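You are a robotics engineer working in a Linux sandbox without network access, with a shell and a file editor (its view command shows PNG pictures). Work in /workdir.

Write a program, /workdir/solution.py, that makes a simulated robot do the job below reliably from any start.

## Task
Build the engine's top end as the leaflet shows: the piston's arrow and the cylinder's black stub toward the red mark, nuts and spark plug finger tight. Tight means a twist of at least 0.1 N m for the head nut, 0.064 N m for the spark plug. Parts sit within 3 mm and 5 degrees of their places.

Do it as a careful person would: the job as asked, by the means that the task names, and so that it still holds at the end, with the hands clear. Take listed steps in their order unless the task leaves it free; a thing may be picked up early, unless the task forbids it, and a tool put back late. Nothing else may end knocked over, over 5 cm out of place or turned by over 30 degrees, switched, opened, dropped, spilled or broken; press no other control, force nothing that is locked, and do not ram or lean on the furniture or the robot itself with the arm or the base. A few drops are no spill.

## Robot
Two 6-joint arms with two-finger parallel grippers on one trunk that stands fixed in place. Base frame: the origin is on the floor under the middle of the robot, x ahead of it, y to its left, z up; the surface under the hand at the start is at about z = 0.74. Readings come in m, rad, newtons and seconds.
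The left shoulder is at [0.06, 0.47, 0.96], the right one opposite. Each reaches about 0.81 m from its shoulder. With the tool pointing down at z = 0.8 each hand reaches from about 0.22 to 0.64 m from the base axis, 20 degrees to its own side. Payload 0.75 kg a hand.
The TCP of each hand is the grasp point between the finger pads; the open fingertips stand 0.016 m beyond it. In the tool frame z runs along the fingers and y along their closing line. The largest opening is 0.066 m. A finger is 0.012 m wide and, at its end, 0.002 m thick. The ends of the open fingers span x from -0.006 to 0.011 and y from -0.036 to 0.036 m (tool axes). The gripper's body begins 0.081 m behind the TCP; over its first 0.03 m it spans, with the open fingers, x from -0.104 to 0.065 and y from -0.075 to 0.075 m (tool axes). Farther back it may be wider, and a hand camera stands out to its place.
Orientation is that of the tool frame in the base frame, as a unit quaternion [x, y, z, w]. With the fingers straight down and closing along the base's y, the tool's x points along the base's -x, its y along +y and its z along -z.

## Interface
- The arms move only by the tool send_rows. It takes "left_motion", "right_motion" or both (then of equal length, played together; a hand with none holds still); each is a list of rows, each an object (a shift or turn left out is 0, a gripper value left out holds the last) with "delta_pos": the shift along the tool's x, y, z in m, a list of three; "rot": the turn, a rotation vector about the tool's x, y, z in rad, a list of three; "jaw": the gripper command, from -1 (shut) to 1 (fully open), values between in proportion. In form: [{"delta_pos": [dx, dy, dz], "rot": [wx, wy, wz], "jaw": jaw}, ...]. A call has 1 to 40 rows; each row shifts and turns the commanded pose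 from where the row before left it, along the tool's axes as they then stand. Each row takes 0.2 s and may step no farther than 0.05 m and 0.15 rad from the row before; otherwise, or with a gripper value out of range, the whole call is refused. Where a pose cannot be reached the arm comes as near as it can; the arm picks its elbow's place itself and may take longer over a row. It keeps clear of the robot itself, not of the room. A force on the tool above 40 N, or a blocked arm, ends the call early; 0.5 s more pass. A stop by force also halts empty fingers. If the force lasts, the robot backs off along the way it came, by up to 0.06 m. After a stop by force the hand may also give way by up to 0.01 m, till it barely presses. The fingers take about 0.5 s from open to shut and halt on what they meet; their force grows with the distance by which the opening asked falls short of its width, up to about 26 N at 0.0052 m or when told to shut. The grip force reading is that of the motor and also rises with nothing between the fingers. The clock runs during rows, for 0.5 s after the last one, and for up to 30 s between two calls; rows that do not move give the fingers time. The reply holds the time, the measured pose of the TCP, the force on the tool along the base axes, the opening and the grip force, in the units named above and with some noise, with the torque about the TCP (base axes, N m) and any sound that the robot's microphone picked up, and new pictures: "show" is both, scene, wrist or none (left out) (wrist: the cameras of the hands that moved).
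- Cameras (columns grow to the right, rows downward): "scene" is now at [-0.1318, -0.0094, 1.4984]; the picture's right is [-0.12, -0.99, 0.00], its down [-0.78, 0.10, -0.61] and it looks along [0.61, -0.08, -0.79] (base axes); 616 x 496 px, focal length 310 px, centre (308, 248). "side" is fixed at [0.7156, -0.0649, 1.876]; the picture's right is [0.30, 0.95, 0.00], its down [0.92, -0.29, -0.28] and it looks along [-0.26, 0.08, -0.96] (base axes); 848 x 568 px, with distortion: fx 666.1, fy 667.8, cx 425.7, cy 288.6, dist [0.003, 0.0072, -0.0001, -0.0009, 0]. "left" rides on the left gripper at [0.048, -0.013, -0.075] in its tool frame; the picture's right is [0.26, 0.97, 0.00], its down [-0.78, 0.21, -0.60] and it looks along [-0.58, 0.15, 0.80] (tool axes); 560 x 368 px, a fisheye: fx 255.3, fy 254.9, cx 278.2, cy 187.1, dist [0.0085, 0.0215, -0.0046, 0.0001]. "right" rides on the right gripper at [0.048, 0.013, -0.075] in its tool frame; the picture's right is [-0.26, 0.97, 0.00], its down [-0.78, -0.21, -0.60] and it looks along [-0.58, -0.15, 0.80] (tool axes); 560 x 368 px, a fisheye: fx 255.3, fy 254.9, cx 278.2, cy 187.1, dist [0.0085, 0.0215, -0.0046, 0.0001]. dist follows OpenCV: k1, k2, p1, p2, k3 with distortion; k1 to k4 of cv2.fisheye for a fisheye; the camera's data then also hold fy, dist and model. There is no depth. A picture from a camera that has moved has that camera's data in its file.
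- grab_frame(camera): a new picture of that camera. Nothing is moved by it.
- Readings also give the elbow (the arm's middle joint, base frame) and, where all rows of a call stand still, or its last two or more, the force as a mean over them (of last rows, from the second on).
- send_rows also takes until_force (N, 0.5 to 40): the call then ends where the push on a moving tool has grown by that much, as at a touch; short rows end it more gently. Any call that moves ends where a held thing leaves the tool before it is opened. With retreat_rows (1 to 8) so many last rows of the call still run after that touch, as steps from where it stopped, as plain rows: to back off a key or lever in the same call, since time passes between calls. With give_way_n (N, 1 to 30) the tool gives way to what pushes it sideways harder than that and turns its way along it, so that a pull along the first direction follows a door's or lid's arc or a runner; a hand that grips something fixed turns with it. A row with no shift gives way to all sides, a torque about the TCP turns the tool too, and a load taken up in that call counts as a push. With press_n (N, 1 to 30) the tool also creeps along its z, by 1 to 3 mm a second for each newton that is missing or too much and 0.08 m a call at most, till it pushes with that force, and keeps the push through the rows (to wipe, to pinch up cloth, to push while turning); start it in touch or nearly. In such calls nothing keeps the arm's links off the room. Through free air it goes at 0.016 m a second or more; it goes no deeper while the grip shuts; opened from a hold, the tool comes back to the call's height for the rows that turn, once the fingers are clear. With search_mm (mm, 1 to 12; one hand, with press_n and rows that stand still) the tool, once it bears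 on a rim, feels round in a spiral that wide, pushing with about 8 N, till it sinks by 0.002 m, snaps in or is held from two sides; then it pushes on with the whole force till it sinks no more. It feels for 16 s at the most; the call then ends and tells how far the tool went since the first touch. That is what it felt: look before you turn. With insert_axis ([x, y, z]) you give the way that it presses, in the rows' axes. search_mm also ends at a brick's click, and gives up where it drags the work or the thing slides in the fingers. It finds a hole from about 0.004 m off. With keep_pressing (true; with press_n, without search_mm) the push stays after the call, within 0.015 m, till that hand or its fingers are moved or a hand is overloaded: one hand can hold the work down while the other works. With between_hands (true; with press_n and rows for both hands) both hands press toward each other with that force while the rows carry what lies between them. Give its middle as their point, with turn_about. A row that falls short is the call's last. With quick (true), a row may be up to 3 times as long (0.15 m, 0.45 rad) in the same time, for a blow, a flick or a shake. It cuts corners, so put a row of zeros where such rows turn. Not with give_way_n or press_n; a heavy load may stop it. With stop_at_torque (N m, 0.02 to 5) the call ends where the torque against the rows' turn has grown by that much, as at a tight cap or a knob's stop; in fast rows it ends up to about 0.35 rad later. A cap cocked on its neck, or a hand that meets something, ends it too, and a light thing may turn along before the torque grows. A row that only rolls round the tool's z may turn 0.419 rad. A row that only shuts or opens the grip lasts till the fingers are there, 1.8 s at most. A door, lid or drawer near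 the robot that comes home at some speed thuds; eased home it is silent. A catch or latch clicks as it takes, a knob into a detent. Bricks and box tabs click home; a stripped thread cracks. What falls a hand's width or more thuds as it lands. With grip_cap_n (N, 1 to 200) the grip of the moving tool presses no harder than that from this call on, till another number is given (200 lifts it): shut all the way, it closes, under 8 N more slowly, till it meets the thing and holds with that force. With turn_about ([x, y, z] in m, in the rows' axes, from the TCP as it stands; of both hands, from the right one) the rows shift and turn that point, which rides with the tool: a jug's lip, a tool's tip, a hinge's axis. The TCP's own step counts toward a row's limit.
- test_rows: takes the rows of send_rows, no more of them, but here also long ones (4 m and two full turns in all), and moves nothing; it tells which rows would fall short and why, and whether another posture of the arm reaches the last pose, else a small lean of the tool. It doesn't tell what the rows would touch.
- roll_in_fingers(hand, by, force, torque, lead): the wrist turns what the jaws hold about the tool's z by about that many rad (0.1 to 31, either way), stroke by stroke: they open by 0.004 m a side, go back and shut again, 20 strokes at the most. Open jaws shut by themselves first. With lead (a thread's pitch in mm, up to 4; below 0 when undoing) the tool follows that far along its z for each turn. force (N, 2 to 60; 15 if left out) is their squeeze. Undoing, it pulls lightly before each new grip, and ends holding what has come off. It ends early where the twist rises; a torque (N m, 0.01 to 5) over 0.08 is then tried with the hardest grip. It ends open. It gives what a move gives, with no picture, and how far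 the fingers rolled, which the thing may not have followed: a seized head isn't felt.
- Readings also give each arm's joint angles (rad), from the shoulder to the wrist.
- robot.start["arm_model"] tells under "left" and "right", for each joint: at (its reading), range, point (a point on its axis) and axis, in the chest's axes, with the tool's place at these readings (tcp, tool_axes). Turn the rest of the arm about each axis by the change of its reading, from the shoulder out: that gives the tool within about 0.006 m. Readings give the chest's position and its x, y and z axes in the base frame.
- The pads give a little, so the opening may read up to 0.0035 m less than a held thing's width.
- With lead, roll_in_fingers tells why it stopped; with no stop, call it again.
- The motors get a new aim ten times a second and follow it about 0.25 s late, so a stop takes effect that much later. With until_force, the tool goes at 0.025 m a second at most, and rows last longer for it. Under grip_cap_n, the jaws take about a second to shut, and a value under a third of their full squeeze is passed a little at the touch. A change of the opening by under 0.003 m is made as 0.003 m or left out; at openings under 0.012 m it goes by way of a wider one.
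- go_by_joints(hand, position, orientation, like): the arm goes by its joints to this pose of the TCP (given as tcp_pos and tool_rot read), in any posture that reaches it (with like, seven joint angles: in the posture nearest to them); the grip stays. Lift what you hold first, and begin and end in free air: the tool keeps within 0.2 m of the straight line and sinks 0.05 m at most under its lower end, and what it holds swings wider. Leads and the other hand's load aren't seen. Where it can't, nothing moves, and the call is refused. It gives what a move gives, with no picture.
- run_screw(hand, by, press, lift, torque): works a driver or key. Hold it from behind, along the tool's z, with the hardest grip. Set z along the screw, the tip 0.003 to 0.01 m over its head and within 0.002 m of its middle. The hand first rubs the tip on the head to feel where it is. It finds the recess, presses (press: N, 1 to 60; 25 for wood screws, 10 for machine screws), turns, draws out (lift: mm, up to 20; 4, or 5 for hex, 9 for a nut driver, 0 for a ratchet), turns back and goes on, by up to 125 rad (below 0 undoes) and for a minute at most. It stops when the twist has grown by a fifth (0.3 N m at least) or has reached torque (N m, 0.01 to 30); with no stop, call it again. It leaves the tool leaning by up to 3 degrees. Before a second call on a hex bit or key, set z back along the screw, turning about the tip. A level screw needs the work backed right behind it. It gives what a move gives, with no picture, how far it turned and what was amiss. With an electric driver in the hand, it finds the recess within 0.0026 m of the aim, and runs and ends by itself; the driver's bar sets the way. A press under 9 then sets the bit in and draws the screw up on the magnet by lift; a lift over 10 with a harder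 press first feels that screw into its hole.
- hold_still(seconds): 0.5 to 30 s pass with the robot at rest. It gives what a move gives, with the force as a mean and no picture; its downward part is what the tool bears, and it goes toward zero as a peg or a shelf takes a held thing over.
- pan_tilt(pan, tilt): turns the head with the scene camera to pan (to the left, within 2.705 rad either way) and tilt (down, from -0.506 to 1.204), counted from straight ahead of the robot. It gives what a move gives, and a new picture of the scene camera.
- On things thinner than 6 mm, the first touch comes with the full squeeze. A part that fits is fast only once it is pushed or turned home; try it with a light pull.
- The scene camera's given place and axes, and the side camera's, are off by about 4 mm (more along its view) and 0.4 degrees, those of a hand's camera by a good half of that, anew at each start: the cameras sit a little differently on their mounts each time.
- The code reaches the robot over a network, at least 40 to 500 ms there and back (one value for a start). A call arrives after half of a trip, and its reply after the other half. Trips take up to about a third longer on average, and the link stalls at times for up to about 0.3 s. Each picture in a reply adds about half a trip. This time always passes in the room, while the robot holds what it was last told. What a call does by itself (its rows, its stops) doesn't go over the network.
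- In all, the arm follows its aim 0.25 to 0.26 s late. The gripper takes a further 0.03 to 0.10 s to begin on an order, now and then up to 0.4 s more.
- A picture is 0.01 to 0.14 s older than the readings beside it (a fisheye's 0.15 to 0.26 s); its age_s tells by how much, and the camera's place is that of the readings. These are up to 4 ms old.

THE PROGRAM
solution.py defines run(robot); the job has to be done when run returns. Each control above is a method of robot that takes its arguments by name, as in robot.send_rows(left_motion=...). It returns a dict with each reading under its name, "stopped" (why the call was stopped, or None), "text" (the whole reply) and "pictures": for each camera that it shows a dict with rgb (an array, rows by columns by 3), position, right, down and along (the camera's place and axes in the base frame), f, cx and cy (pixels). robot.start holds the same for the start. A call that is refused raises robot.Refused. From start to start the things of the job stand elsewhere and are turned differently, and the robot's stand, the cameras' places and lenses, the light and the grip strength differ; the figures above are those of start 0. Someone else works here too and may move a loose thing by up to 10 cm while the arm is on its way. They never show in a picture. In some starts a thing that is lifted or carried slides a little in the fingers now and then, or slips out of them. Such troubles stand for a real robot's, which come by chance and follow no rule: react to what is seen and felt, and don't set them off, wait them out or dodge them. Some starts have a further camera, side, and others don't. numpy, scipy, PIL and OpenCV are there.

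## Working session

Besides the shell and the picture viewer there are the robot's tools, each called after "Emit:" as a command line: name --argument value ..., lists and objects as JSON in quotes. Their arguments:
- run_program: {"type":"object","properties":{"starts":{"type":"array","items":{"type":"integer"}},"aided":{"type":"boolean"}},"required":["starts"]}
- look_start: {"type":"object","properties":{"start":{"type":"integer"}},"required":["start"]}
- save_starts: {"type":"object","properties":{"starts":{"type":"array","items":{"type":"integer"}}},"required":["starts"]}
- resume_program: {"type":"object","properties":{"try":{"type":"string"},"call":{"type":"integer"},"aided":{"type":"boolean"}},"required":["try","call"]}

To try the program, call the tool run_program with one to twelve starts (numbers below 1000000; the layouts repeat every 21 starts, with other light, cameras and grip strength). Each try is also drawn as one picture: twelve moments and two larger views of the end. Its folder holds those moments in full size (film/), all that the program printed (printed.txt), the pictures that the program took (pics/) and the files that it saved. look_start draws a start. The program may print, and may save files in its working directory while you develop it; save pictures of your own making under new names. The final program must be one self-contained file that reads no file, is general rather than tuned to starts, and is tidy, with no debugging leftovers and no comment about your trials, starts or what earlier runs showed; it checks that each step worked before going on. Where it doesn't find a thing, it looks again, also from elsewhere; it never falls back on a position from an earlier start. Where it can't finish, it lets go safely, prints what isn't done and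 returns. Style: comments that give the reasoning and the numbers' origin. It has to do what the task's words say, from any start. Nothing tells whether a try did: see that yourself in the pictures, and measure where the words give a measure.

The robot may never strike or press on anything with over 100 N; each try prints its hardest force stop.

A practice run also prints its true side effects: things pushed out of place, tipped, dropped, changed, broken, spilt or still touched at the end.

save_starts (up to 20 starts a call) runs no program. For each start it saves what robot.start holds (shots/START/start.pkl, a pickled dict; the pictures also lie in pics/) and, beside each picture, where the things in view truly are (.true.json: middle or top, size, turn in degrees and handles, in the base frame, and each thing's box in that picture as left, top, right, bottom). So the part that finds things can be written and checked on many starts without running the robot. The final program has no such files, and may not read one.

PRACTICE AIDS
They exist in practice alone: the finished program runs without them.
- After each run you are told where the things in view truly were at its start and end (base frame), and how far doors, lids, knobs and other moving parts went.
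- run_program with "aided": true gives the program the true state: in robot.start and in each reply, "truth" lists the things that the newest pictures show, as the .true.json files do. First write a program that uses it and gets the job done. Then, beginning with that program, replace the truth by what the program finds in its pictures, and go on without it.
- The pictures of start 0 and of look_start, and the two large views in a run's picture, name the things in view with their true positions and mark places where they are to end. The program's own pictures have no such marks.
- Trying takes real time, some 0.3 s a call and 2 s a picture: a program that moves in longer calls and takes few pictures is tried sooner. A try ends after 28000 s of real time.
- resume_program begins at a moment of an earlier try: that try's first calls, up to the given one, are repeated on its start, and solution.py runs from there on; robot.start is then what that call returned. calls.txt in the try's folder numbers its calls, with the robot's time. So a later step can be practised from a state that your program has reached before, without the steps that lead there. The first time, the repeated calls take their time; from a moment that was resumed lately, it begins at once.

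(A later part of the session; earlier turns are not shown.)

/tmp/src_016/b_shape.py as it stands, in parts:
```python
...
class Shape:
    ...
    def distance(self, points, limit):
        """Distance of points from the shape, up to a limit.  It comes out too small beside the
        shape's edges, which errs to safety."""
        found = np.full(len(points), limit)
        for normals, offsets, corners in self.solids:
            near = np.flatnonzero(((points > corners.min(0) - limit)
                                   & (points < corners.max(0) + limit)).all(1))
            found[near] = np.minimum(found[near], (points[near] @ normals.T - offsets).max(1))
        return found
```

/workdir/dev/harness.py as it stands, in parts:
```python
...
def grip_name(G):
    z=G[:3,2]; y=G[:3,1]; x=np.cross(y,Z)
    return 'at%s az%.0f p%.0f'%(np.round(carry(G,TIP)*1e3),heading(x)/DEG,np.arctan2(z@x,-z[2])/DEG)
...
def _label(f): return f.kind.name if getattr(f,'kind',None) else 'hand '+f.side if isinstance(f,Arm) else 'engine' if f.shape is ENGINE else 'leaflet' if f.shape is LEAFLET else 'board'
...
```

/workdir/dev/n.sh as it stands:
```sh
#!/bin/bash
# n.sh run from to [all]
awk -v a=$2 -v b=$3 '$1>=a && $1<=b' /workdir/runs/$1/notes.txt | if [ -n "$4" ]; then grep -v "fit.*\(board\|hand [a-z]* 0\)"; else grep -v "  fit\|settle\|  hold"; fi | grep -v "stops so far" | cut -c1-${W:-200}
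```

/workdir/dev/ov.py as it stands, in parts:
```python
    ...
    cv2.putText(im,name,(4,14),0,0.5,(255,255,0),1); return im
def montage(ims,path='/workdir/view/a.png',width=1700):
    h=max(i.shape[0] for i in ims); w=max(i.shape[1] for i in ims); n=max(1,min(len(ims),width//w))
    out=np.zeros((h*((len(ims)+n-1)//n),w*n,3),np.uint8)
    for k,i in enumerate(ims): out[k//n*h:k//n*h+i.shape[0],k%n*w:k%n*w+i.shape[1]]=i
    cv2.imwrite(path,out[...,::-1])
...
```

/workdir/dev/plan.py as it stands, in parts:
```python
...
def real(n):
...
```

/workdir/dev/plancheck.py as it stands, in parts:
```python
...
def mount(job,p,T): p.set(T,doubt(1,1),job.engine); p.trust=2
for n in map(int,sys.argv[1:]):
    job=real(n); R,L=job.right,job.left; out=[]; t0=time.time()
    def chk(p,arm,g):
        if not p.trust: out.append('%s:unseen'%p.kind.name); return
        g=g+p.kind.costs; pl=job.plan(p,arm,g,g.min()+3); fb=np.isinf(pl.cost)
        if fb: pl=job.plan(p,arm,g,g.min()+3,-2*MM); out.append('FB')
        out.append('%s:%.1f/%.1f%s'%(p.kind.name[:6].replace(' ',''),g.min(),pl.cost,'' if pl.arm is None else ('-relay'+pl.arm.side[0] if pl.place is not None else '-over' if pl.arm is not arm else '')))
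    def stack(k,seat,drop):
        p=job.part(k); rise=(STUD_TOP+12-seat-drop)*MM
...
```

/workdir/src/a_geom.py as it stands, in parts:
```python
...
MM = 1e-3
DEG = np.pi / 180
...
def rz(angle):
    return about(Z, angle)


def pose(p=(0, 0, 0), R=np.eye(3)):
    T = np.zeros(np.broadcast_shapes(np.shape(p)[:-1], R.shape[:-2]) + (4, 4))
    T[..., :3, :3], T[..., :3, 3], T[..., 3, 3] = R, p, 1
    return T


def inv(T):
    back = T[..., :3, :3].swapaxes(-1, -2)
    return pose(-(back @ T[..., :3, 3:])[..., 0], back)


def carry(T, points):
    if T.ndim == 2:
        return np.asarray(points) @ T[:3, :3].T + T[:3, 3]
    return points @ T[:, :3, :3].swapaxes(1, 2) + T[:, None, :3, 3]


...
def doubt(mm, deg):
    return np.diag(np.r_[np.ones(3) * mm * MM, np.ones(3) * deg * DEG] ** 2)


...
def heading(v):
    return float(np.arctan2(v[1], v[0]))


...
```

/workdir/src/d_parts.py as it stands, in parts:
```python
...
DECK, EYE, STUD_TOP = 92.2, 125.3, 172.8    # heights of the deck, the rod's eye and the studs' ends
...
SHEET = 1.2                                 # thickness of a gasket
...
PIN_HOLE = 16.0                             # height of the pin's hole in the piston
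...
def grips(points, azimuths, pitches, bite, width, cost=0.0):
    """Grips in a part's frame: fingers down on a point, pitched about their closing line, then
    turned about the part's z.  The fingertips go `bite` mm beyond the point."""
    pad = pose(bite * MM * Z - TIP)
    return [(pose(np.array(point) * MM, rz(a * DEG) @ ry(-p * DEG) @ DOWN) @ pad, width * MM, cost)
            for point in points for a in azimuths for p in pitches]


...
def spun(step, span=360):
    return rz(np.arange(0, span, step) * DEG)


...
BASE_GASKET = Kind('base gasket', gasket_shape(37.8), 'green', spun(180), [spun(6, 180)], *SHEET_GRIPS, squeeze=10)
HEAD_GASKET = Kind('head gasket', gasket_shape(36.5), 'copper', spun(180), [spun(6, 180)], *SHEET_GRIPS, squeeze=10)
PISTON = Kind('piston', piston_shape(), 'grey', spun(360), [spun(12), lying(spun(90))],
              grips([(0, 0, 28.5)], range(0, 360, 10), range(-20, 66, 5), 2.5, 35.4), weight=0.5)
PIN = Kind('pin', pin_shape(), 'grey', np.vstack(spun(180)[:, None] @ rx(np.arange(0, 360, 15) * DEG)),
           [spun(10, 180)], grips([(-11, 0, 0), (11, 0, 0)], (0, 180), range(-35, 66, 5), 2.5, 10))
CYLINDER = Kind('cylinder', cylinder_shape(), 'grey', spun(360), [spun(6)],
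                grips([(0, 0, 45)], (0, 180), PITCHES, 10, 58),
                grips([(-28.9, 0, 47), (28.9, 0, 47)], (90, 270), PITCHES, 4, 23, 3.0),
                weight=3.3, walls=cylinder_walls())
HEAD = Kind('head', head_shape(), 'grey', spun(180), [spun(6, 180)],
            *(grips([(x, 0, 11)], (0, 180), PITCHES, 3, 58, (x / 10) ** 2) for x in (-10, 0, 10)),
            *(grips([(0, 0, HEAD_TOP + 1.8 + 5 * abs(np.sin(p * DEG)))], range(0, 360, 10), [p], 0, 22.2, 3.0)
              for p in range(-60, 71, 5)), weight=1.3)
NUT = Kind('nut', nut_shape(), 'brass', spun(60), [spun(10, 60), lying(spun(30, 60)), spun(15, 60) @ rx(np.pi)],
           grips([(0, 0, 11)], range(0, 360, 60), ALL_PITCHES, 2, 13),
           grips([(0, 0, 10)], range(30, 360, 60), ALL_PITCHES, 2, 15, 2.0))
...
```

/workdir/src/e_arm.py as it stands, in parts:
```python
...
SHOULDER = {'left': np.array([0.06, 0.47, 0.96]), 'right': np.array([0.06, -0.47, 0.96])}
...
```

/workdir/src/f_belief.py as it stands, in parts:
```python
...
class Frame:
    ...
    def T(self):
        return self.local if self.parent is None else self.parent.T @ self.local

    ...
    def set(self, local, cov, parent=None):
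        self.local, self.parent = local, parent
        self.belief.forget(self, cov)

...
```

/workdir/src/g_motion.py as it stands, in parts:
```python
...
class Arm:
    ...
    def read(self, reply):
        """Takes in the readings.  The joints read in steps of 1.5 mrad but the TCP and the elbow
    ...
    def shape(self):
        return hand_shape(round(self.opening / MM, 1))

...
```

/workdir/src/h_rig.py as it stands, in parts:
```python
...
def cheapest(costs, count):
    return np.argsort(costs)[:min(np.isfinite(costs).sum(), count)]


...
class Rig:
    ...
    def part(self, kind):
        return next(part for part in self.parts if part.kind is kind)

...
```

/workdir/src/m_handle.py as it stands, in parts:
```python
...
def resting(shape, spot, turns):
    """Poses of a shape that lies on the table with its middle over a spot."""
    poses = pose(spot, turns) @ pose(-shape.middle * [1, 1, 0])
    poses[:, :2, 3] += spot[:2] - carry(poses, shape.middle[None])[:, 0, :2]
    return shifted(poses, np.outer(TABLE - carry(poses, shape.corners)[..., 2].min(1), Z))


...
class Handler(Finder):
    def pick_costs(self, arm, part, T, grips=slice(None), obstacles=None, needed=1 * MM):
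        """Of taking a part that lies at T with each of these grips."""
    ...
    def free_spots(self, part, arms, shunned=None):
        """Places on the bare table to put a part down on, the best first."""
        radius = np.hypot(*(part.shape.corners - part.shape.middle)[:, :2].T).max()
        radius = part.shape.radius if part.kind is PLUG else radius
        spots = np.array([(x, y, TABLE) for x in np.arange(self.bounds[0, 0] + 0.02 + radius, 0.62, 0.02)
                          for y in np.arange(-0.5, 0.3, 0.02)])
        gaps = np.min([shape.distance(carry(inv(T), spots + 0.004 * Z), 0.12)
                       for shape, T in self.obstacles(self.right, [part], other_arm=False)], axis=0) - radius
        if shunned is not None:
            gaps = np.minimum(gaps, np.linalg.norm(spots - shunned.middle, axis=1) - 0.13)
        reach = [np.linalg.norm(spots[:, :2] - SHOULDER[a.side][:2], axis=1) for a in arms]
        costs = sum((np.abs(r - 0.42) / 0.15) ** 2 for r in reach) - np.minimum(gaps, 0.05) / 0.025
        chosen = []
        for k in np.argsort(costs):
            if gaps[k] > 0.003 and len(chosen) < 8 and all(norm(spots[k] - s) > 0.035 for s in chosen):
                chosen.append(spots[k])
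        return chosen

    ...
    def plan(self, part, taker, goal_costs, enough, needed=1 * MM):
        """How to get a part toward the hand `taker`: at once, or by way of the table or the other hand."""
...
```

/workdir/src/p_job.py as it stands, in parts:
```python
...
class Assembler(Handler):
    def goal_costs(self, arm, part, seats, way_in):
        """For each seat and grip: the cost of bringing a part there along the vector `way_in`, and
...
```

```bash
cd /workdir; cat dev/why.py; export OMP_NUM_THREADS=1; cat > /tmp/t.py <<'EOF'
exec(open('/workdir/dev/plan.py').read())
for n in (2,17,3,20):
    job=real(n); print('L',n,'engine',job.engine.T[:2,3], 'bounds',job.bounds[0])
    for t in job.things:
        if t.kind in (CYLINDER,PIN,HEAD,None,PISTON): print('  ',t.kind and t.kind.name,t.middle,round(heading(t.T[:3,0])/DEG),round(t.T[2,2],3))
    p=job.part(CYLINDER)
    for a in job.arms:
        for need in (1*MM,-2*MM):
            c=job.pick_costs(a,p,p.T,needed=need); k=np.argsort(c)[:3]; print(a.side,need,[(round(c[i],1),grip_name(p.kind.grips[i])) for i in k], np.isfinite(c).sum())
    print('spots',np.round(job.free_spots(p,[job.right]),2).tolist())
EOF
python /tmp/t.py; dev/n.sh 016_start17 225 262 | cut -c1-220; dev/n.sh 016_start2 245 300 | cut -c1-200
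```

```text
# why is there no grip: best min-gap per grip, reachability
exec(open('/workdir/dev/plan.py').read())
def why(job,p,gone=()):
    for g in gone: job.part(g).trust=0
    T=p.T; kind=p.kind
    print(kind.name,'middle',p.middle,'z axis',T[:3,2],'x axis',T[:3,0],'low %.1f'%((carry(T,kind.shape.corners)[:,2].min()-TABLE)/MM))
    for arm in job.arms:
        tool=T@kind.grips; poses=np.concatenate([tool[:,None]@APPROACH,shifted(tool,0.025*Z)[:,None]],1); q=joints_for(arm.side,poses); st=arm.strain(q).max(1); ok=np.flatnonzero(np.isfinite(st))
        if not len(ok): print('  ',arm.side,'out of reach'); continue
        obs=job.obstacles(arm,[p],other_arm=False)
        def g(o,op): return np.min([clearance(arm.side,q[ok,k],op[ok],o,None,0.008) for k in range(5)],0)
        gall=np.minimum(g(obs+[(kind.walls,T)],kind.openings),clearance(arm.side,q[ok,0],kind.widths[ok],obs,None,0.008))
        for i in np.argsort(-gall+st[ok]*1e-4)[:2]:
            k=ok[i]; parts={'table':g([],kind.openings)[i],'self':g([(kind.walls,T)],kind.openings)[i]}
            for t in job.things:
                if t is not p: parts[_label(t)]=min(parts.get(_label(t),1),g([(t.shape,t.T)],kind.openings)[i],g([(t.shape,t.T)],kind.widths)[i])
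            print('  ',arm.side,'n',len(ok),grip_name(kind.grips[k]),'w%.0f'%(kind.widths[k]/MM),'toolz',tool[k,:3,2],'strain %.1f gap %.1f'%(st[k],gall[i]/MM),{a:round(float(b/MM),1) for a,b in parts.items() if b<min(parts['table'],0.005) or a=='table'})
if __name__=='__main__':
  for a in sys.argv[1:]:
    n,k=a.split(':'); job=real(int(n)); print('L',n,end=' ')
    order=[BASE_GASKET,PISTON,PIN,CYLINDER,HEAD_GASKET,HEAD]; K={x.name:x for x in PARTS}[k]
    gone=order[:order.index(K)] if K in order else order
    ps=[p for p in job.parts if p.kind is K]
    if K is NUT: ps=[p for p in ps if p.T[2,2]<0.8] or ps
    if K is PLUG:
        for p in job.parts: p.trust*=p.kind is not NUT
    for p in ps: why(job,p,gone)
L 2 engine [ 0.566 -0.043] bounds [ 0.363 -0.618]
   None [ 0.566 -0.042  0.827] -90 1.0
   None [0.534 0.211 0.75 ] -101 1.0
   None [ 0.631 -0.299  0.753] -86 1.0
   None [0.815 0.122 0.878] 6 1.0
   cylinder [0.469 0.11  0.777] -12 1.0
   head [ 0.705 -0.275  0.76 ] 141 0.999
   piston [0.43  0.027 0.757] -112 1.0
   pin [0.471 0.163 0.763] 169 0.988
left 0.001 [(np.float64(0.6), 'at[ 1.  0. 35.] az0 p5'), (np.float64(0.6), 'at[ 2.  0. 35.] az0 p10'), (np.float64(0.6), 'at[ 2. -0. 35.] az180 p-10')] 60
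left -0.002 [(np.float64(0.6), 'at[ 1.  0. 35.] az0 p5'), (np.float64(0.6), 'at[ 2.  0. 35.] az0 p10'), (np.float64(0.6), 'at[ 2. -0. 35.] az180 p-10')] 73
right 0.001 [(np.float64(inf), 'at[-6.  0. 37.] az0 p-35'), (np.float64(inf), 'at[-5.  0. 36.] az0 p-30'), (np.float64(inf), 'at[-4.  0. 36.] az0 p-25')] 0
right -0.002 [(np.float64(7.9), 'at[-29.   3.  44.] az90 p40'), (np.float64(11.4), 'at[-29.   2.  44.] az90 p35'), (np.float64(18.1), 'at[-29.   2.  44.] az-90 p-30')] 3
spots [[0.43, -0.5, 0.74], [0.43, -0.46, 0.74], [0.51, -0.5, 0.74], [0.47, -0.5, 0.74], [0.55, -0.5, 0.74], [0.59, -0.5, 0.74], [0.47, -0.46, 0.74], [0.43, -0.42, 0.74]]
L 17 engine [ 0.564 -0.046] bounds [ 0.361 -0.621]
   None [ 0.564 -0.046  0.826] -90 1.0
   None [0.54  0.209 0.75 ] -86 1.0
   None [ 0.633 -0.292  0.752] -92 1.0
   None [0.891 0.127 0.878] -15 1.0
   cylinder [0.694 0.205 0.768] 89 1.0
   head [ 0.762 -0.254  0.757] 63 0.99
   piston [ 0.428 -0.086  0.757] 19 1.0
   pin [0.493 0.145 0.766] 5 0.983
left 0.001 [(np.float64(15.9), 'at[29. -2. 43.] az-90 p25'), (np.float64(inf), 'at[-6.  0. 37.] az0 p-35'), (np.float64(inf), 'at[-4.  0. 36.] az0 p-25')] 1
left -0.002 [(np.float64(6.1), 'at[29. -3. 44.] az-90 p40'), (np.float64(6.2), 'at[29. -2. 44.] az-90 p35'), (np.float64(7.5), 'at[29. -2. 44.] az90 p-30')] 8
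right 0.001 [(np.float64(inf), 'at[-6.  0. 37.] az0 p-35'), (np.float64(inf), 'at[-5.  0. 36.] az0 p-30'), (np.float64(inf), 'at[-4.  0. 36.] az0 p-25')] 0
right -0.002 [(np.float64(inf), 'at[-6.  0. 37.] az0 p-35'), (np.float64(inf), 'at[-5.  0. 36.] az0 p-30'), (np.float64(inf), 'at[-4.  0. 36.] az0 p-25')] 0
spots [[0.47, -0.5, 0.74], [0.43, -0.5, 0.74], [0.51, -0.5, 0.74], [0.55, -0.5, 0.74], [0.59, -0.5, 0.74], [0.47, -0.46, 0.74], [0.51, -0.46, 0.74], [0.55, -0.46, 0.74]]
L 3 engine [ 0.513 -0.095] bounds [ 0.31 -0.67]
   None [ 0.513 -0.095  0.826] -90 1.0
   None [0.49  0.175 0.751] -105 1.0
   None [ 0.479 -0.351  0.753] -89 1.0
   cylinder [0.546 0.147 0.777] 56 1.0
   head [ 0.52  -0.255  0.761] 143 1.0
   piston [ 0.422 -0.132  0.757] 60 1.0
   pin [0.424 0.131 0.766] -15 1.0
left 0.001 [(np.float64(3.6), 'at[29. -1. 43.] az-90 p15'), (np.float64(3.6), 'at[-29.  -1.  43.] az-90 p15'), (np.float64(3.7), 'at[29. -1. 43.] az-90 p10')] 38
left -0.002 [(np.float64(3.6), 'at[29. -1. 43.] az-90 p15'), (np.float64(3.6), 'at[-29.  -1.  43.] az-90 p15'), (np.float64(3.7), 'at[29. -1. 43.] az-90 p10')] 42
right 0.001 [(np.float64(inf), 'at[-6.  0. 37.] az0 p-35'), (np.float64(inf), 'at[-5.  0. 36.] az0 p-30'), (np.float64(inf), 'at[-4.  0. 36.] az0 p-25')] 0
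right -0.002 [(np.float64(inf), 'at[-6.  0. 37.] az0 p-35'), (np.float64(inf), 'at[-5.  0. 36.] az0 p-30'), (np.float64(inf), 'at[-4.  0. 36.] az0 p-25')] 0
spots []
L 20 engine [ 0.51 -0.1 ] bounds [ 0.307 -0.675]
   None [ 0.51  -0.1    0.827] -91 1.0
   None [0.557 0.2   0.75 ] -91 1.0
   None [ 0.523 -0.328  0.752] -90 1.0
   None [0.84  0.095 0.878] 6 1.0
   cylinder [0.664 0.301 0.777] -105 0.986
   head [ 0.343 -0.469  0.751] 157 1.0
   piston [ 0.618 -0.173  0.757] 131 1.0
   pin [0.505 0.139 0.766] -2 0.972
left 0.001 [(np.float64(5.5), 'at[29.  2. 43.] az90 p25'), (np.float64(5.8), 'at[-29.   2.  43.] az90 p25'), (np.float64(10.3), 'at[29.  1. 43.] az90 p20')] 4
left -0.002 [(np.float64(4.7), 'at[29.  2. 44.] az90 p30'), (np.float64(4.8), 'at[-29.   2.  44.] az90 p30'), (np.float64(4.9), 'at[29.  2. 44.] az90 p35')] 10
right 0.001 [(np.float64(inf), 'at[-6.  0. 37.] az0 p-35'), (np.float64(inf), 'at[-5.  0. 36.] az0 p-30'), (np.float64(inf), 'at[-4.  0. 36.] az0 p-25')] 0
right -0.002 [(np.float64(inf), 'at[-6.  0. 37.] az0 p-35'), (np.float64(inf), 'at[-5.  0. 36.] az0 p-30'), (np.float64(inf), 'at[-4.  0. 36.] az0 p-25')] 0
spots [[0.44, -0.5, 0.74], [0.38, -0.04, 0.74], [0.38, 0.0, 0.74], [0.62, -0.5, 0.74], [0.38, 0.04, 0.74], [0.38, 0.08, 0.74], [0.38, 0.12, 0.74], [0.38, 0.16, 0.74]]
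 225  564   inspect 225_left cylinder 0.78 True [0.748 0.367]
 227  568 stub 227_left 1 0.9501 TRUE [-254.  127.   28.] yaw 90.0/89 tilt 0/0 est-true [ 2.  -6.9 -0.6]
 227  568 plan cylinder direct inf 2.354 [10.1, inf] -> 17.78 left (array([0.323, 0.004, 0.74 ]), -45) TRUE [-254.  127.   28.] yaw 90.0/89 tilt 0/0 est-true [ 2.  -6.9 -0.6]
 238  592 grip cylinder left at[29. -2. 43.] az-90 p25 width 0.0232 off [0.3 0.3 0.6 0.2 0.6 0.1] [-0.8 0.1 1.2 0.2 0.0 0.2] TRUE [-254.  126.   28.] yaw 88.0/90 tilt 0/0 est-true [ 2.6 -7.6 -0.4]
 240  596 STOPPED stopped in row 3 (left hand): the force on the tool passed its limit at 40 N (the readings are from after the stop); the commanded pose is now the measured one
 240  596 TEXT stopped in row 3 (left hand): the force on the tool passed its limit at 40 N (the readings are from after the stop); the commanded pose is now the measured one
 241  598 STOPPED stopped in row 6 (left hand): the force on the tool passed its limit at 40 N (the readings are from after the stop); the commanded pose is now the measured one
 241  598 TEXT stopped in row 6 (left hand): the force on the tool passed its limit at 40 N (the readings are from after the stop); the commanded pose is now the measured one
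 242  599 STOPPED stopped in row 4 (left hand): the force on the tool passed its limit at 40 N (the readings are from after the stop); the commanded pose is now the measured one
 242  599 TEXT stopped in row 4 (left hand): the force on the tool passed its limit at 40 N (the readings are from after the stop); the commanded pose is now the measured one
 243  601 STOPPED stopped in row 4 (left hand): the force on the tool passed its limit at 40 N (the readings are from after the stop); the commanded pose is now the measured one
 243  601 TEXT stopped in row 4 (left hand): the force on the tool passed its limit at 40 N (the readings are from after the stop); the commanded pose is now the measured one
 244  603 STOPPED stopped in row 6 (left hand): the force on the tool passed its limit at 40 N (the readings are from after the stop); the commanded pose is now the measured one
 244  603 TEXT stopped in row 6 (left hand): the force on the tool passed its limit at 40 N (the readings are from after the stop); the commanded pose is now the measured one
 244  603 TROUBLE the left arm is stopped on its way
 245  605 STOPPED stopped in row 4 (left hand): the force on the tool passed its limit at 40 N (the readings are from after the stop); the commanded pose is now the measured one
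 245  605 TEXT stopped in row 4 (left hand): the force on the tool passed its limit at 40 N (the readings are from after the stop); the commanded pose is now the measured one
 246  606 STOPPED stopped in row 5 (left hand): the force on the tool passed its limit at 40 N (the readings are from after the stop); the commanded pose is now the measured one
 246  606 TEXT stopped in row 5 (left hand): the force on the tool passed its limit at 40 N (the readings are from after the stop); the commanded pose is now the measured one
 247  608 STOPPED stopped in row 6 (left hand): the force on the tool passed its limit at 40 N (the readings are from after the stop); the commanded pose is now the measured one
 247  608 TEXT stopped in row 6 (left hand): the force on the tool passed its limit at 40 N (the readings are from after the stop); the commanded pose is now the measured one
 247  608 TROUBLE the left arm is stopped on its way
 248  610 STOPPED stopped in row 5 (left hand): the force on the tool passed its limit at 40 N (the readings are from after the stop); the commanded pose is now the measured one
 248  610 TEXT stopped in row 5 (left hand): the force on the tool passed its limit at 40 N (the readings are from after the stop); the commanded pose is now the measured one
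 253  630 put at [-1.1 4.7 3.5 0.3 1.2 -0.1]
 256  635 TEXT heard: thud
 259  640   inspect 259_left cylinder 0.19 False False
 261  646   inspect 261_left cylinder 0.19 False False
 248  686 push 0 [-0.372 -2.223  0.901]
 250  690 pushed TRUE [  1.  -0. 124.] yaw -91.0/0 tilt 90/0 est-true [0.4 1.4 0.9] TRUE [  1.  -2. 125.] yaw -91.0/-90 tilt 0/1 est-true [2.4 0.9 0.1]
 250  690 SNAP s4
 250  690 ===== the cylinder
 254  702   inspect 254_left cylinder 0.16 False False
 256  708   inspect 256_left cylinder 0.21 False False
 258  716   inspect 258_left cylinder 0.12 False False
```

Emit:
look_start --start 17

```text
t: 0.0
left_tcp_pos: [0.3508, 0.0476, 1.0304]
left_tool_rot: [0.001, 1.0, 0.006, -0.003]
left_contact_force: [-0.3, 0.0, -0.6]
left_ft_torque: [-0.03, 0.0, -0.05]
left_grip_width: 0.066
left_gripper_force: 0.0
left_joint angles: [0.967, 0.613, 0.0, 0.759, 0.0, 1.784, 0.965]
left_elbow: [0.1858, 0.288, 1.1709]
right_tcp_pos: [0.3537, -0.3286, 1.0674]
right_tool_rot: [-0.001, 1.0, -0.002, -0.003]
right_contact_force: [0.2, 0.5, -0.2]
right_ft_torque: [-0.02, -0.02, -0.01]
right_grip_width: 0.066
right_gripper_force: 0.2
right_joint angles: [0.449, -0.105, 0.0, 1.669, 0.0, 1.588, 0.445]
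right_elbow: [0.085, -0.458, 1.2651]
chest position: [0.0003, 0.0001, 0.9599]
chest axes: [[1.0, 0.0, 0.0], [0.0, 1.0, 0.0], [0.0, 0.0, 1.0]]
head pan, tilt: [-0.162, 0.937]
pictures: runs/017_start17/pics/000_scene.png, runs/017_start17/pics/000_right.png, runs/017_start17/pics/000_left.png, runs/017_start17/pics/000_side.png
```

```bash
cd /workdir; dev/n.sh 016_start2 150 232 | cut -c1-220 | grep -v "align\|advance"; python dev/why.py 2:pin | cut -c1-250
```

```text
 150  432 enter piston (0, 0) short 6.132 [-0.4 1.4 -1.9 0.1 0.5 -0.2] TRUE [  2.  -0. 149.] yaw -91.0/-90 tilt 1/0 est-true [1.7 1.9 0.4]
 156  448 enter piston (0, 0) short -0.2029 [0.2 -0.7 -8.2 -0.7 -0.0 0.0] TRUE [  2.  -2. 143.] yaw -91.0/-90 tilt 1/1 est-true [1.8 1.6 0.1]
 158  452 sunk [0.1 -0.1 4.3 -0.6 -0.2 0.0] TRUE [  2.  -2. 130.] yaw -91.0/-90 tilt 0/1 est-true [2.3 1.7 1. ]
 162  460 placed [0.7 -0.6 -0.3 -0.2 -0.2 -0.1] TRUE [  2.  -2. 126.] yaw -90.0/-90 tilt 0/0 est-true [1.7 1.1 0.4]
 162  460 SNAP s3
 162  460 ===== the wrist pin
 165  470   inspect 165_left pin 0.50 False False
 167  475   inspect 167_left pin 0.58 True [3.172 6.395]
 169  482   inspect 169_left pin 0.70 True [4.013 7.648]
 169  482 plan pin direct inf 0.5182 [inf, inf] -> inf left False TRUE [-204.  -96.   26.] yaw -102.0/-11 tilt 90/1 est-true [1.9 1.4 0.7]
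 169  482 plan pin direct 1.751 0.5182 [0.7, inf] -> 1.751 left False TRUE [-204.  -96.   26.] yaw -102.0/-11 tilt 90/1 est-true [1.9 1.4 0.7]
 171  486   inspect 171_left cylinder 0.85 False False
 173  495   inspect 173_left cylinder 0.79 True [0.433 0.36 ]
 175  500   inspect 175_left cylinder 0.78 True [0.492 0.621]
 177  505 stub 177_left 1 -0.5834 TRUE [-152.  -97.   37.] yaw -12.0/168 tilt 0/0 est-true [-3.7  2.7  0.4]
 179  510 stub 179_left -1 -0.5834 TRUE [-152.  -97.   37.] yaw -12.0/168 tilt 0/0 est-true [-3.7  2.7  0.4]
 181  515 stub 181_left 1 -1.012 TRUE [-152.  -97.   37.] yaw -12.0/168 tilt 0/0 est-true [-3.8  2.6  0.4]
 193  547 grip cylinder left at[ 1.  0. 35.] az0 p5 width 0.0577 off [0.7 0.1 1.0 -0.2 0.3 -0.2] [0.6 0.1 1.2 -0.2 0.2 -0.2] TRUE [-152.  -97.   37.] yaw -12.0/-12 tilt 0/0 est-true [-4.   2.5  0.8]
 200  567 put at [-0.8 0.3 0.2 -0.2 -0.6 0.1]
 203  573 TEXT heard: thud, thud
 205  577   inspect 205_left pin 0.67 True [1.315 6.672]
 207  585   inspect 207_left pin 0.88 True [ 1.45  13.094]
 207  585 plan pin direct 1.534 0.5182 [0.8, inf] -> 1.534 left False TRUE [-204.  -96.   26.] yaw -102.0/-11 tilt 90/10 est-true [ 1.3  1.3 -0. ]
 218  612 grip pin left at[-9.  0. -2.] az0 p50 width 0.0084 off [-0.5 0.0 -0.4 0.3 -0.1 -0.1] [-1.3 -0.3 0.7 0.4 -0.3 -0.5] TRUE [-203.  -95.   26.] yaw -101.0/-11 tilt 90/11 est-true [0.2 2.3 0.1]
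 221  617 bring pin 0.7856
 226  630 hole [  0.526 -18.158 125.036] [0.7 -0.5 -0.3 -0.2 -0.2 -0.3]
L 2 pin middle [0.471 0.163 0.763] z axis [-0.117 -0.102  0.988] x axis [-0.976  0.195 -0.096] low 16.9
   left n 61 at[ 9.  0. -1.] az180 p60 w10 toolz [ 0.904 -0.118 -0.411] strain 0.5 gap -7.0 {'table': 1.9, 'board': -0.1, 'cylinder': -7.0}
   left n 61 at[ 9.  0. -1.] az180 p65 w10 toolz [ 0.934 -0.133 -0.331] strain 0.8 gap -7.5 {'table': -7.5}
   right out of reach
```

```bash
cd /workdir; python - <<'EOF'
s=open('src/m_handle.py').read()
s=s.replace("np.arange(self.bounds[0, 0] + 0.02 + radius, 0.62, 0.02)","np.arange(self.bounds[0, 0] + max(radius, 0.04), 0.62, 0.02)")
open('src/m_handle.py','w').write(s)
s=open('dev/plancheck.py').read()
s=s.replace("pl.arm is not arm else '')))","pl.arm is not arm else '')))\n        if V and pl.arm: print('   ',p.kind.name,pl.arm.side,grip_name(p.kind.grips[pl.grip]),pl.place is not None and (pl.place[:3,3],round(heading(pl.place[:3,0])/DEG)))").replace("for n in map","V=os.environ.get('V')\nfor n in map")
open('dev/plancheck.py','w').write(s)
EOF
export OMP_NUM_THREADS=1; (V=1 python dev/plancheck.py 2 3 > /tmp/pc1.txt 2>&1 &); V=1 python dev/plancheck.py 17 20 > /tmp/pc2.txt 2>&1; sleep 2; cat /tmp/pc1.txt /tmp/pc2.txt | grep -v "   \(nut\|base\|head g\|pin\)" | cut -c1-330
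```

```text
    piston right at[-1.  1. 27.] az130 p50 False
    cylinder right at[-29.   3.  44.] az90 p40 (array([ 0.436, -0.504,  0.74 ]), 120)
    head right at[ 0.  0. 20.] az30 p-40 (array([ 0.43, -0.5 ,  0.74]), 75)
    plug right at[ 2. -1. 34.] az150 p-70 (array([ 0.431, -0.29 ,  0.748]), -164)
2 11s baseg:2.5/2.0-over piston:3.1/3.5 FB pin:0.4/inf FB cylind:4.7/19.9-relayr headg:2.2/3.2 head:2.1/10.9-relayr nut:2.1/2.9(2.1 L0 p45) nut:2.1/3.0(2.2 L0 p45) nut:1.5/2.4(1.9 L0 p35) nut:2.2/3.2(2.7 L0 p50) plug:1.9/5.4-relayr(1.9 L0 p45)
    piston right at[-0. -2. 27.] az-100 p40 (array([ 0.35, -0.16,  0.74]), -105)
    cylinder left at[ 5. -0. 36.] az180 p-30 (array([ 0.36 , -0.155,  0.74 ]), -75)
    head right at[-1.  0.  8.] az180 p25 False
    plug right at[ 2. -0. 22.] az180 p-80 False
3 7s baseg:1.6/2.0-over piston:2.8/3.8-relayr pin:0.8/1.9 cylind:0.6/27.5-relayl headg:0.7/1.2 head:0.3/1.4 nut:0.3/1.1(0.8 L1 p40) nut:0.3/1.4(0.7 L1 p40) nut:0.0/0.7(0.4 L1 p25) nut:1.1/2.8(1.3 L1 p45) plug:0.2/3.0(0.3 L1 p40)
    piston right at[ 0.  0. 26.] az-100 p-10 (array([ 0.481, -0.48 ,  0.74 ]), 135)
    cylinder left at[-29.  -2.  44.] az-90 p35 (array([0.41 , 0.004, 0.74 ]), -60)
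    head right at[ 0.  0. 22.] az-30 p65 False
    plug right at[ 2. -2. 36.] az135 p-110 (array([ 0.401, -0.236,  0.748]), 40)
17 12s baseg:2.3/2.0-over piston:3.1/4.0-relayr pin:0.4/1.6 FB cylind:3.8/40.5-relayl headg:2.0/3.0 FB head:1.7/11.6 nut:2.0/2.8(2.1 L0 p45) nut:2.0/2.9(2.2 L0 p45) nut:1.5/2.4(1.7 L1 p45) nut:2.1/3.4(2.6 L0 p50) FB plug:1.9/8.4-relayr(1.9 L0 p45)
    piston right at[ 0. -1. 26.] az-80 p30 (array([ 0.347, -0.06 ,  0.74 ]), 45)
    cylinder left at[29.  2. 43.] az90 p25 (array([0.363, 0.   , 0.74 ]), 180)
    head right at[ 2. -0.  9.] az180 p-35 False
    plug right at[ 2. -2. 34.] az-45 p80 False
20 16s baseg:1.5/2.0-over piston:2.7/3.9-relayr pin:0.8/1.8 cylind:0.5/11.0-relayl headg:0.7/1.2 head:0.3/0.8 nut:0.2/1.0(0.7 L1 p40) nut:0.2/1.0(0.6 L1 p40) nut:0.0/6.9(0.4 L1 p20) nut:0.9/8.5-relayl(1.1 L1 p45) FB plug:0.1/4.4(0.2 L1 p40)
```

```bash
cd /workdir; export OMP_NUM_THREADS=1; cat > /tmp/t.py <<'EOF'
exec(open('/workdir/dev/plan.py').read())
def mount(job,p,T): p.set(T,doubt(1,1),job.engine); p.trust=2
for n in (2,3):
    job=real(n); R,L=job.right,job.left
    mount(job,job.part(BASE_GASKET),pose(DECK*MM*Z)); mount(job,job.part(PISTON),pose((EYE-PIN_HOLE)*MM*Z)); mount(job,job.part(PIN),pose(EYE*MM*Z,rz(np.pi/2)))
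    p=job.part(CYLINDER); k=CYLINDER; seat=DECK+SHEET; rise=(STUD_TOP+12-seat+1)*MM
    g=job.goal_costs(R,p,pose((seat-1)*MM*Z)@k.turns,-rise*Z).min(0)+k.costs
    print('L',n,'goal',[(round(float(g[i]),1),grip_name(k.grips[i])) for i in cheapest(g,8)])
    c=job.pick_costs(L,p,p.T); print('left',[(round(float(c[i]),1),grip_name(k.grips[i])[-10:]) for i in cheapest(c,60)[::4]])
    for spot in job.free_spots(p,(L,R)):
        print(spot[:2]); 
        if spot[1]<-0.3: continue
        for T in resting(p.shape,spot,spun(15)):
            a=job.pick_costs(R,p,T)+g; b=job.pick_costs(L,p,T)+c
            if np.isfinite(a.min()) or np.isfinite(b.min()): print('   ',round(heading(T[:3,0])/DEG),'R %.1f'%a.min(),'L %.1f'%b.min(),grip_name(k.grips[b.argmin()]) if np.isfinite(b.min()) else '',end=';')
        print()
EOF
python /tmp/t.py | cut -c1-900
```

```text
L 2 goal [(4.7, 'at[-8.  0. 39.] az180 p55'), (8.5, 'at[-8.  0. 39.] az180 p50')]
left [(0.6, '5.] az0 p5'), (0.6, '.] az0 p15'), (0.7, 'az180 p-25'), (0.9, '.] az0 p30'), (1.1, '.] az0 p35'), (1.4, '] az180 p5'), (3.2, '] az-90 p5'), (3.4, ' az-90 p-5'), (3.7, ' az-90 p10'), (3.8, ' az90 p-15'), (3.9, '] az90 p-5'), (4.0, ' az-90 p25'), (4.2, ' az180 p10'), (5.6, 'az-90 p-20'), (7.9, ' az-90 p-5')]
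[ 0.414 -0.44 ]
[ 0.414 -0.48 ]
[ 0.454 -0.44 ]
[ 0.454 -0.48 ]
[ 0.494 -0.48 ]
[ 0.534 -0.48 ]
[ 0.574 -0.5  ]
[ 0.614 -0.5  ]
L 3 goal [(0.6, 'at[-6.  0. 37.] az180 p35'), (0.7, 'at[-6.  0. 37.] az180 p40'), (0.8, 'at[-5.  0. 36.] az0 p-30'), (0.8, 'at[-6.  0. 37.] az0 p-35'), (0.8, 'at[-7.  0. 38.] az180 p45'), (0.8, 'at[-5.  0. 36.] az180 p30'), (0.8, 'at[-8.  0. 39.] az180 p55'), (1.1, 'at[-8.  0. 39.] az180 p50')]
left [(3.6, ' az-90 p15'), (3.7, ' az-90 p20'), (5.1, '] az-90 p5'), (7.6, '] az180 p5'), (8.0, ' az180 p10'), (8.8, ' az180 p15'), (10.0, ' az180 p20'), (11.8, ' az180 p25'), (13.4, '] az-90 p0'), (15.8, '] az0 p-30')]
[ 0.361 -0.16 ]
    0 R 1.6 L inf ;    15 R 2.9 L inf ;    45 R 7.6 L inf ;    60 R 2.0 L inf ;    75 R 1.7 L inf ;    90 R 1.6 L inf ;    105 R 1.5 L inf ;    120 R 1.5 L inf ;    135 R 1.5 L inf ;    150 R 1.5 L inf ;    165 R 1.5 L inf ;    180 R 1.6 L inf ;    -165 R 1.9 L inf ;    -150 R 2.9 L inf ;    -135 R 3.8 L inf ;    -120 R 3.0 L inf ;    -105 R 1.9 L inf ;    -90 R 1.6 L inf ;    -75 R 1.5 L 25.9 at[ 5. -0. 36.] az180 p-30;    -60 R 1.5 L 26.2 at[ 5.  0. 36.] az0 p30;    -45 R 1.5 L 28.4 at[ 5. -0. 36.] az180 p-30;    -30 R 1.5 L inf ;    -15 R 1.6 L inf ;
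```

```bash
cd /workdir; export OMP_NUM_THREADS=1; cat > dev/map.py <<'EOF'
exec(open('/workdir/dev/plan.py').read())
def draw(job,S=900):
    im=np.full((int(.62*S),int(1.2*S),3),235,np.uint8); px=lambda p:np.c_[(0.52-p[...,1].ravel())*S,(0.84-p[...,0].ravel())*S].astype(np.int32)
    b=job.bounds; cv2.rectangle(im,tuple(map(int,px(b[0])[0])),tuple(map(int,px(np.array([0.9,0.6]))[0])),(150,190,220),-1)
    for a in job.arms:
        for r in (0.6,0.7): cv2.circle(im,tuple(map(int,px(SHOULDER[a.side])[0])),int(r*S),(200,120,120),1)
    for t in job.things:
        col={None:(90,90,90),NUT:(0,160,220),BASE_GASKET:(0,160,0),HEAD_GASKET:(30,80,200)}.get(t.kind,(200,0,0))
        for _,_,c in t.shape.solids: cv2.polylines(im,[cv2.convexHull(px(carry(t.T,c)))],True,col,1)
    return im
if __name__=='__main__':
    ims=[]
    for n in map(int,sys.argv[1:]):
        im=draw(real(n),620); cv2.putText(im,'L%d'%n,(5,20),0,0.7,(0,0,0),2); ims.append(im)
    cv2.imwrite('view/a.png',np.vstack([np.hstack(ims[i:i+2]) for i in range(0,len(ims),2)]))
EOF
python dev/map.py 2 3 17 20
```

```text
(no output)
```

View /workdir/view/a.png

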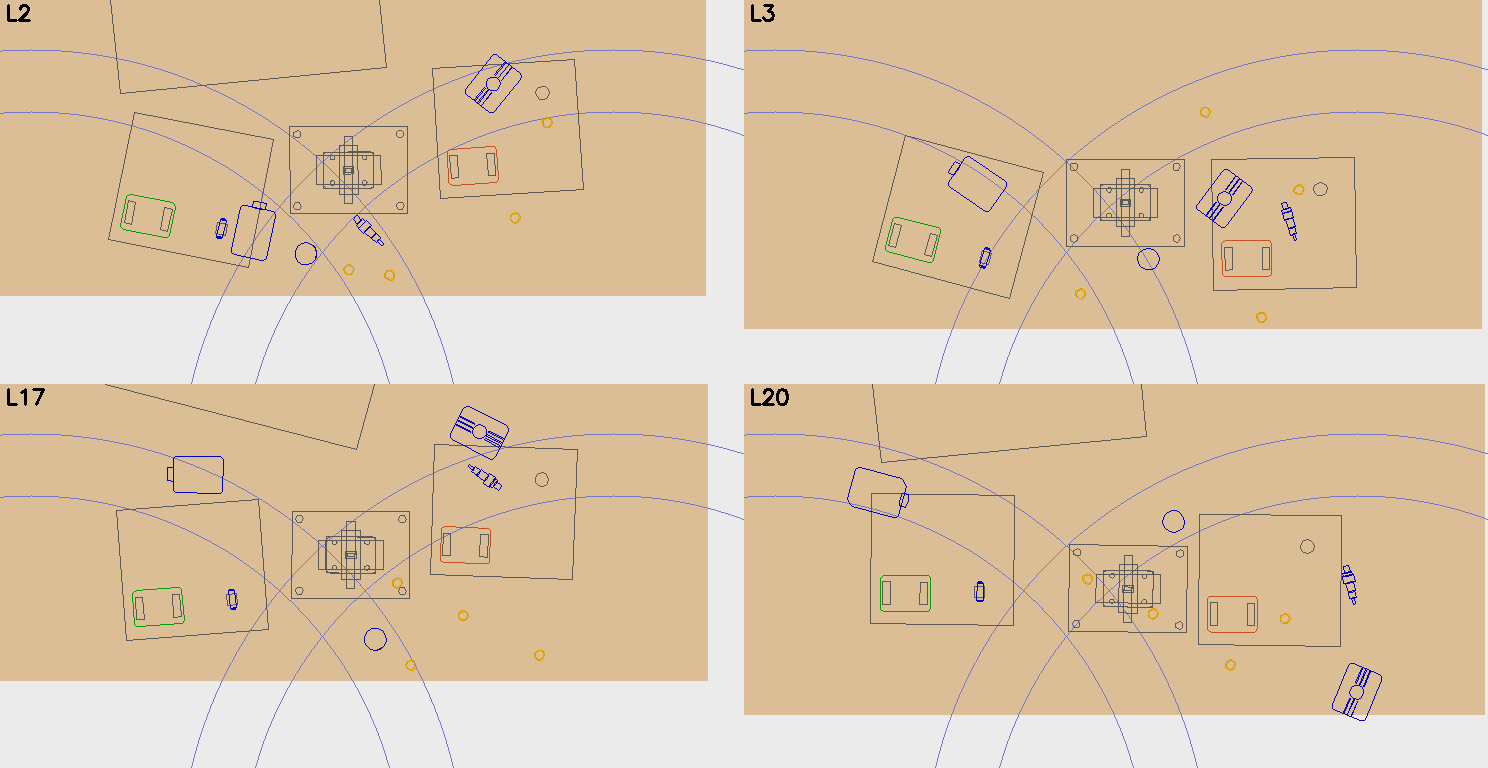

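```bash
cd /workdir; export OMP_NUM_THREADS=1; cat > /tmp/t.py <<'EOF'
exec(open('/workdir/dev/plan.py').read())
def mount(job,p,T): p.set(T,doubt(1,1),job.engine); p.trust=2
job=real(2)
mount(job,job.part(BASE_GASKET),pose(DECK*MM*Z)); mount(job,job.part(PISTON),pose((EYE-PIN_HOLE)*MM*Z)); mount(job,job.part(PIN),pose(EYE*MM*Z,rz(np.pi/2)))
p=job.part(CYLINDER)
S=np.array([(0.414,y,0.744) for y in (0,0.02,0.04,0.06)])
print(np.hypot(*(p.shape.corners - p.shape.middle)[:, :2].T).max())
for t in job.things: print(_label(t),t.middle,t.shape.distance(carry(inv(t.T),S),0.12))
EOF
python /tmp/t.py | cut -c1-900
```

```text
0.05105576320720567
engine [ 0.566 -0.042  0.827] [0.082 0.082 0.081 0.081]
board [0.534 0.211 0.75 ] [0.116 0.096 0.077 0.057]
board [ 0.631 -0.299  0.753] [0.12 0.12 0.12 0.12]
leaflet [0.815 0.122 0.878] [0.12 0.12 0.12 0.12]
cylinder [0.469 0.11  0.777] [0.09  0.071 0.051 0.032]
head [ 0.705 -0.275  0.76 ] [0.12 0.12 0.12 0.12]
base gasket [ 0.565 -0.042  0.833] [0.12 0.12 0.12 0.12]
head gasket [ 0.572 -0.242  0.763] [0.12 0.12 0.12 0.12]
piston [ 0.565 -0.042  0.867] [0.12 0.12 0.12 0.12]
plug [ 0.467 -0.075  0.748] [0.073 0.085 0.097 0.109]
pin [ 0.565 -0.042  0.866] [0.12 0.12 0.12 0.12]
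nut [ 0.405 -0.043  0.747] [0.013 0.024 0.036 0.047]
nut [ 0.396 -0.108  0.747] [0.051 0.12  0.12  0.12 ]
nut [ 0.642 -0.363  0.758] [0.12 0.12 0.12 0.12]
nut [ 0.488 -0.311  0.748] [0.12 0.12 0.12 0.12]
```

```bash
cd /workdir; python - <<'EOF'
s=open('src/b_shape.py').read()
a='''            near = np.flatnonzero(((points > corners.min(0) - limit)
                                   & (points < corners.max(0) + limit)).all(1))
            found[near] = np.minimum(found[near], (points[near] @ normals.T - offsets).max(1))
'''
b='''            from_box = np.maximum(corners.min(0) - points, points - corners.max(0)).max(1)
            near = np.flatnonzero(from_box < found)
            from_faces = (points[near] @ normals.T - offsets).max(1)
            found[near] = np.minimum(found[near], np.maximum(from_faces, from_box[near]))
'''
assert a in s; open('src/b_shape.py','w').write(s.replace(a,b))
EOF
export OMP_NUM_THREADS=1; (V=1 python dev/plancheck.py 2 3 0 7 9 > /tmp/pc1.txt 2>&1 &); V=1 python dev/plancheck.py 17 20 8 11 18 > /tmp/pc2.txt 2>&1; sleep 2; cat /tmp/pc1.txt /tmp/pc2.txt | grep -v "   \(nut\|base\|head g\|pin\|pist\|plug\)" | cut -c1-330
```

```text
    cylinder left at[ 2. -0. 35.] az180 p-10 (array([0.414, 0.045, 0.74 ]), -90)
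    head right at[ 0.  0. 20.] az30 p-40 (array([ 0.41, -0.24,  0.74]), -75)
2 10s baseg:2.0/2.0-over piston:1.6/2.0 FB pin:0.4/inf cylind:4.0/6.2-relayl headg:2.0/3.0 head:1.9/10.6-relayr nut:2.1/2.6(2.1 L0 p45) nut:2.1/2.4(2.2 L0 p45) nut:1.5/2.1(1.9 L0 p35) nut:2.2/2.8(2.7 L0 p50) plug:1.9/5.4-relayr(1.9 L0 p45)
    cylinder left at[-29.  -2.  43.] az-90 p25 (array([ 0.356, -0.099,  0.74 ]), -15)
    head right at[-1.  0.  8.] az180 p25 False
3 7s baseg:0.7/2.0-over piston:1.8/4.2 pin:0.7/1.6 cylind:0.1/10.5-relayl headg:0.7/1.2 head:0.3/1.4 nut:0.3/0.8(0.8 L1 p40) nut:0.3/0.8(0.7 L1 p40) nut:0.0/0.3(0.4 L1 p25) nut:1.1/2.2(1.3 L1 p45) plug:0.2/3.0(0.3 L1 p40)
    cylinder left at[ 3. -0. 35.] az180 p-15 (array([0.323, 0.041, 0.74 ]), -165)
    head right at[-2.  0.  9.] az180 p35 False
0 17s baseg:0.7/2.0-over piston:1.8/4.1-relayl pin:0.2/0.9 cylind:0.1/2.2-relayl headg:0.7/1.2 head:0.3/0.9 nut:0.3/0.7(0.6 L1 p40) nut:0.3/1.3(0.8 L1 p45) nut:0.1/6.8(0.4 L1 p25) nut:1.5/5.1-relayr(2.0 L0 p35) plug:0.4/3.9(0.6 L1 p40)
    cylinder left at[ 0.  0. 35.] az180 p0 (array([0.315, 0.083, 0.74 ]), -150)
    head right at[ 0.  0. 21.] az150 p55 False
7 13s baseg:0.7/2.0-over piston:1.8/2.5-relayl pin:0.2/0.9 cylind:0.0/2.1-relayl headg:0.6/1.1 head:0.2/11.8 nut:0.2/0.9(0.6 L1 p35) nut:0.2/0.5(0.8 L1 p40) nut:0.0/0.2(0.4 L1 p25) nut:1.5/2.2(1.7 L1 p45) plug:0.3/3.0-relayr(0.4 L1 p40)
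    cylinder left at[ 1.  0. 35.] az0 p5 (array([0.31 , 0.004, 0.74 ]), -60)
    head right at[ 1. -0.  8.] az180 p-30 False
9 10s baseg:0.7/2.0-over piston:1.8/3.0-relayl pin:0.2/0.7 cylind:0.0/2.1-relayl headg:0.6/1.1 head:0.2/0.7 nut:0.2/0.7(0.6 L1 p35) nut:0.2/0.8(0.8 L1 p40) nut:0.1/0.3(0.4 L1 p25) FB nut:1.5/4.8(1.7 L1 p45) plug:0.3/3.6(0.4 L1 p40)
    cylinder left at[-29.  -2.  44.] az-90 p35 (array([0.41 , 0.004, 0.74 ]), -60)
    head right at[ 0.  0. 22.] az-30 p65 False
17 13s baseg:1.8/2.0-over piston:1.6/2.0-relayr pin:0.4/1.5 FB cylind:3.1/39.8-relayl headg:1.8/2.7 FB head:1.6/11.6 nut:2.0/2.5(2.1 L0 p45) nut:2.0/2.6(2.2 L0 p45) nut:1.5/2.1(1.7 L1 p45) nut:2.1/3.1(2.6 L0 p50) FB plug:1.9/8.4-relayr(1.9 L0 p45)
    cylinder left at[29.  2. 43.] az90 p25 (array([0.363, 0.   , 0.74 ]), 180)
    head right at[ 2. -0.  9.] az180 p-35 False
20 17s baseg:0.7/2.0-over piston:1.6/2.7-relayr pin:0.7/1.5 cylind:0.1/10.5-relayl headg:0.7/1.2 head:0.3/0.8 nut:0.2/0.7(0.7 L1 p40) nut:0.2/0.7(0.6 L1 p40) nut:0.0/5.1-relayr(0.4 L1 p20) nut:0.9/7.4-relayl(1.1 L1 p45) FB plug:0.1/4.4(0.2 L1 p40)
    cylinder left at[ 7.  0. 38.] az0 p45 (array([ 0.314, -0.036,  0.74 ]), -120)
    head right at[ 0.  0. 20.] az30 p-35 False
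8 23s baseg:0.4/2.0-over piston:0.2/0.7-relayr pin:0.8/1.5 cylind:0.0/2.6-relayl headg:0.4/0.6 head:0.1/7.1 nut:0.0/0.1(0.3 L1 p10) nut:0.0/1.0(0.3 L1 p10) nut:0.0/0.2(0.2 L1 p0) nut:0.0/0.2(0.5 L1 p25) plug:0.0/2.6(0.0 L1 p15)
    cylinder left at[ 0.  0. 35.] az0 p0 (array([0.315, 0.083, 0.74 ]), -150)
    head right at[ 1. -0.  8.] az180 p-30 False
11 8s baseg:0.7/2.0-over piston:1.8/2.5-relayl pin:0.2/1.7 cylind:0.0/2.0-relayl headg:0.6/1.1 head:0.2/0.8 nut:0.2/0.4(0.6 L1 p35) nut:0.2/0.7(0.8 L1 p40) nut:0.0/0.2(0.4 L1 p25) nut:1.5/1.7(1.7 L1 p45) plug:0.3/2.5(0.4 L1 p40)
    cylinder left at[ 1.  0. 35.] az0 p5 (array([0.309, 0.004, 0.74 ]), -60)
    head right at[ 0.  0. 20.] az-30 p-40 False
18 14s baseg:0.7/2.0-over piston:1.8/3.5 pin:0.2/0.9 cylind:0.0/2.1-relayl headg:0.6/1.1 head:0.2/7.4 nut:0.2/1.0(0.6 L1 p35) nut:0.2/0.4(0.8 L1 p40) nut:0.0/0.3(0.4 L1 p25) nut:1.5/2.0(1.7 L1 p45) plug:0.3/2.5(0.4 L1 p40)
```

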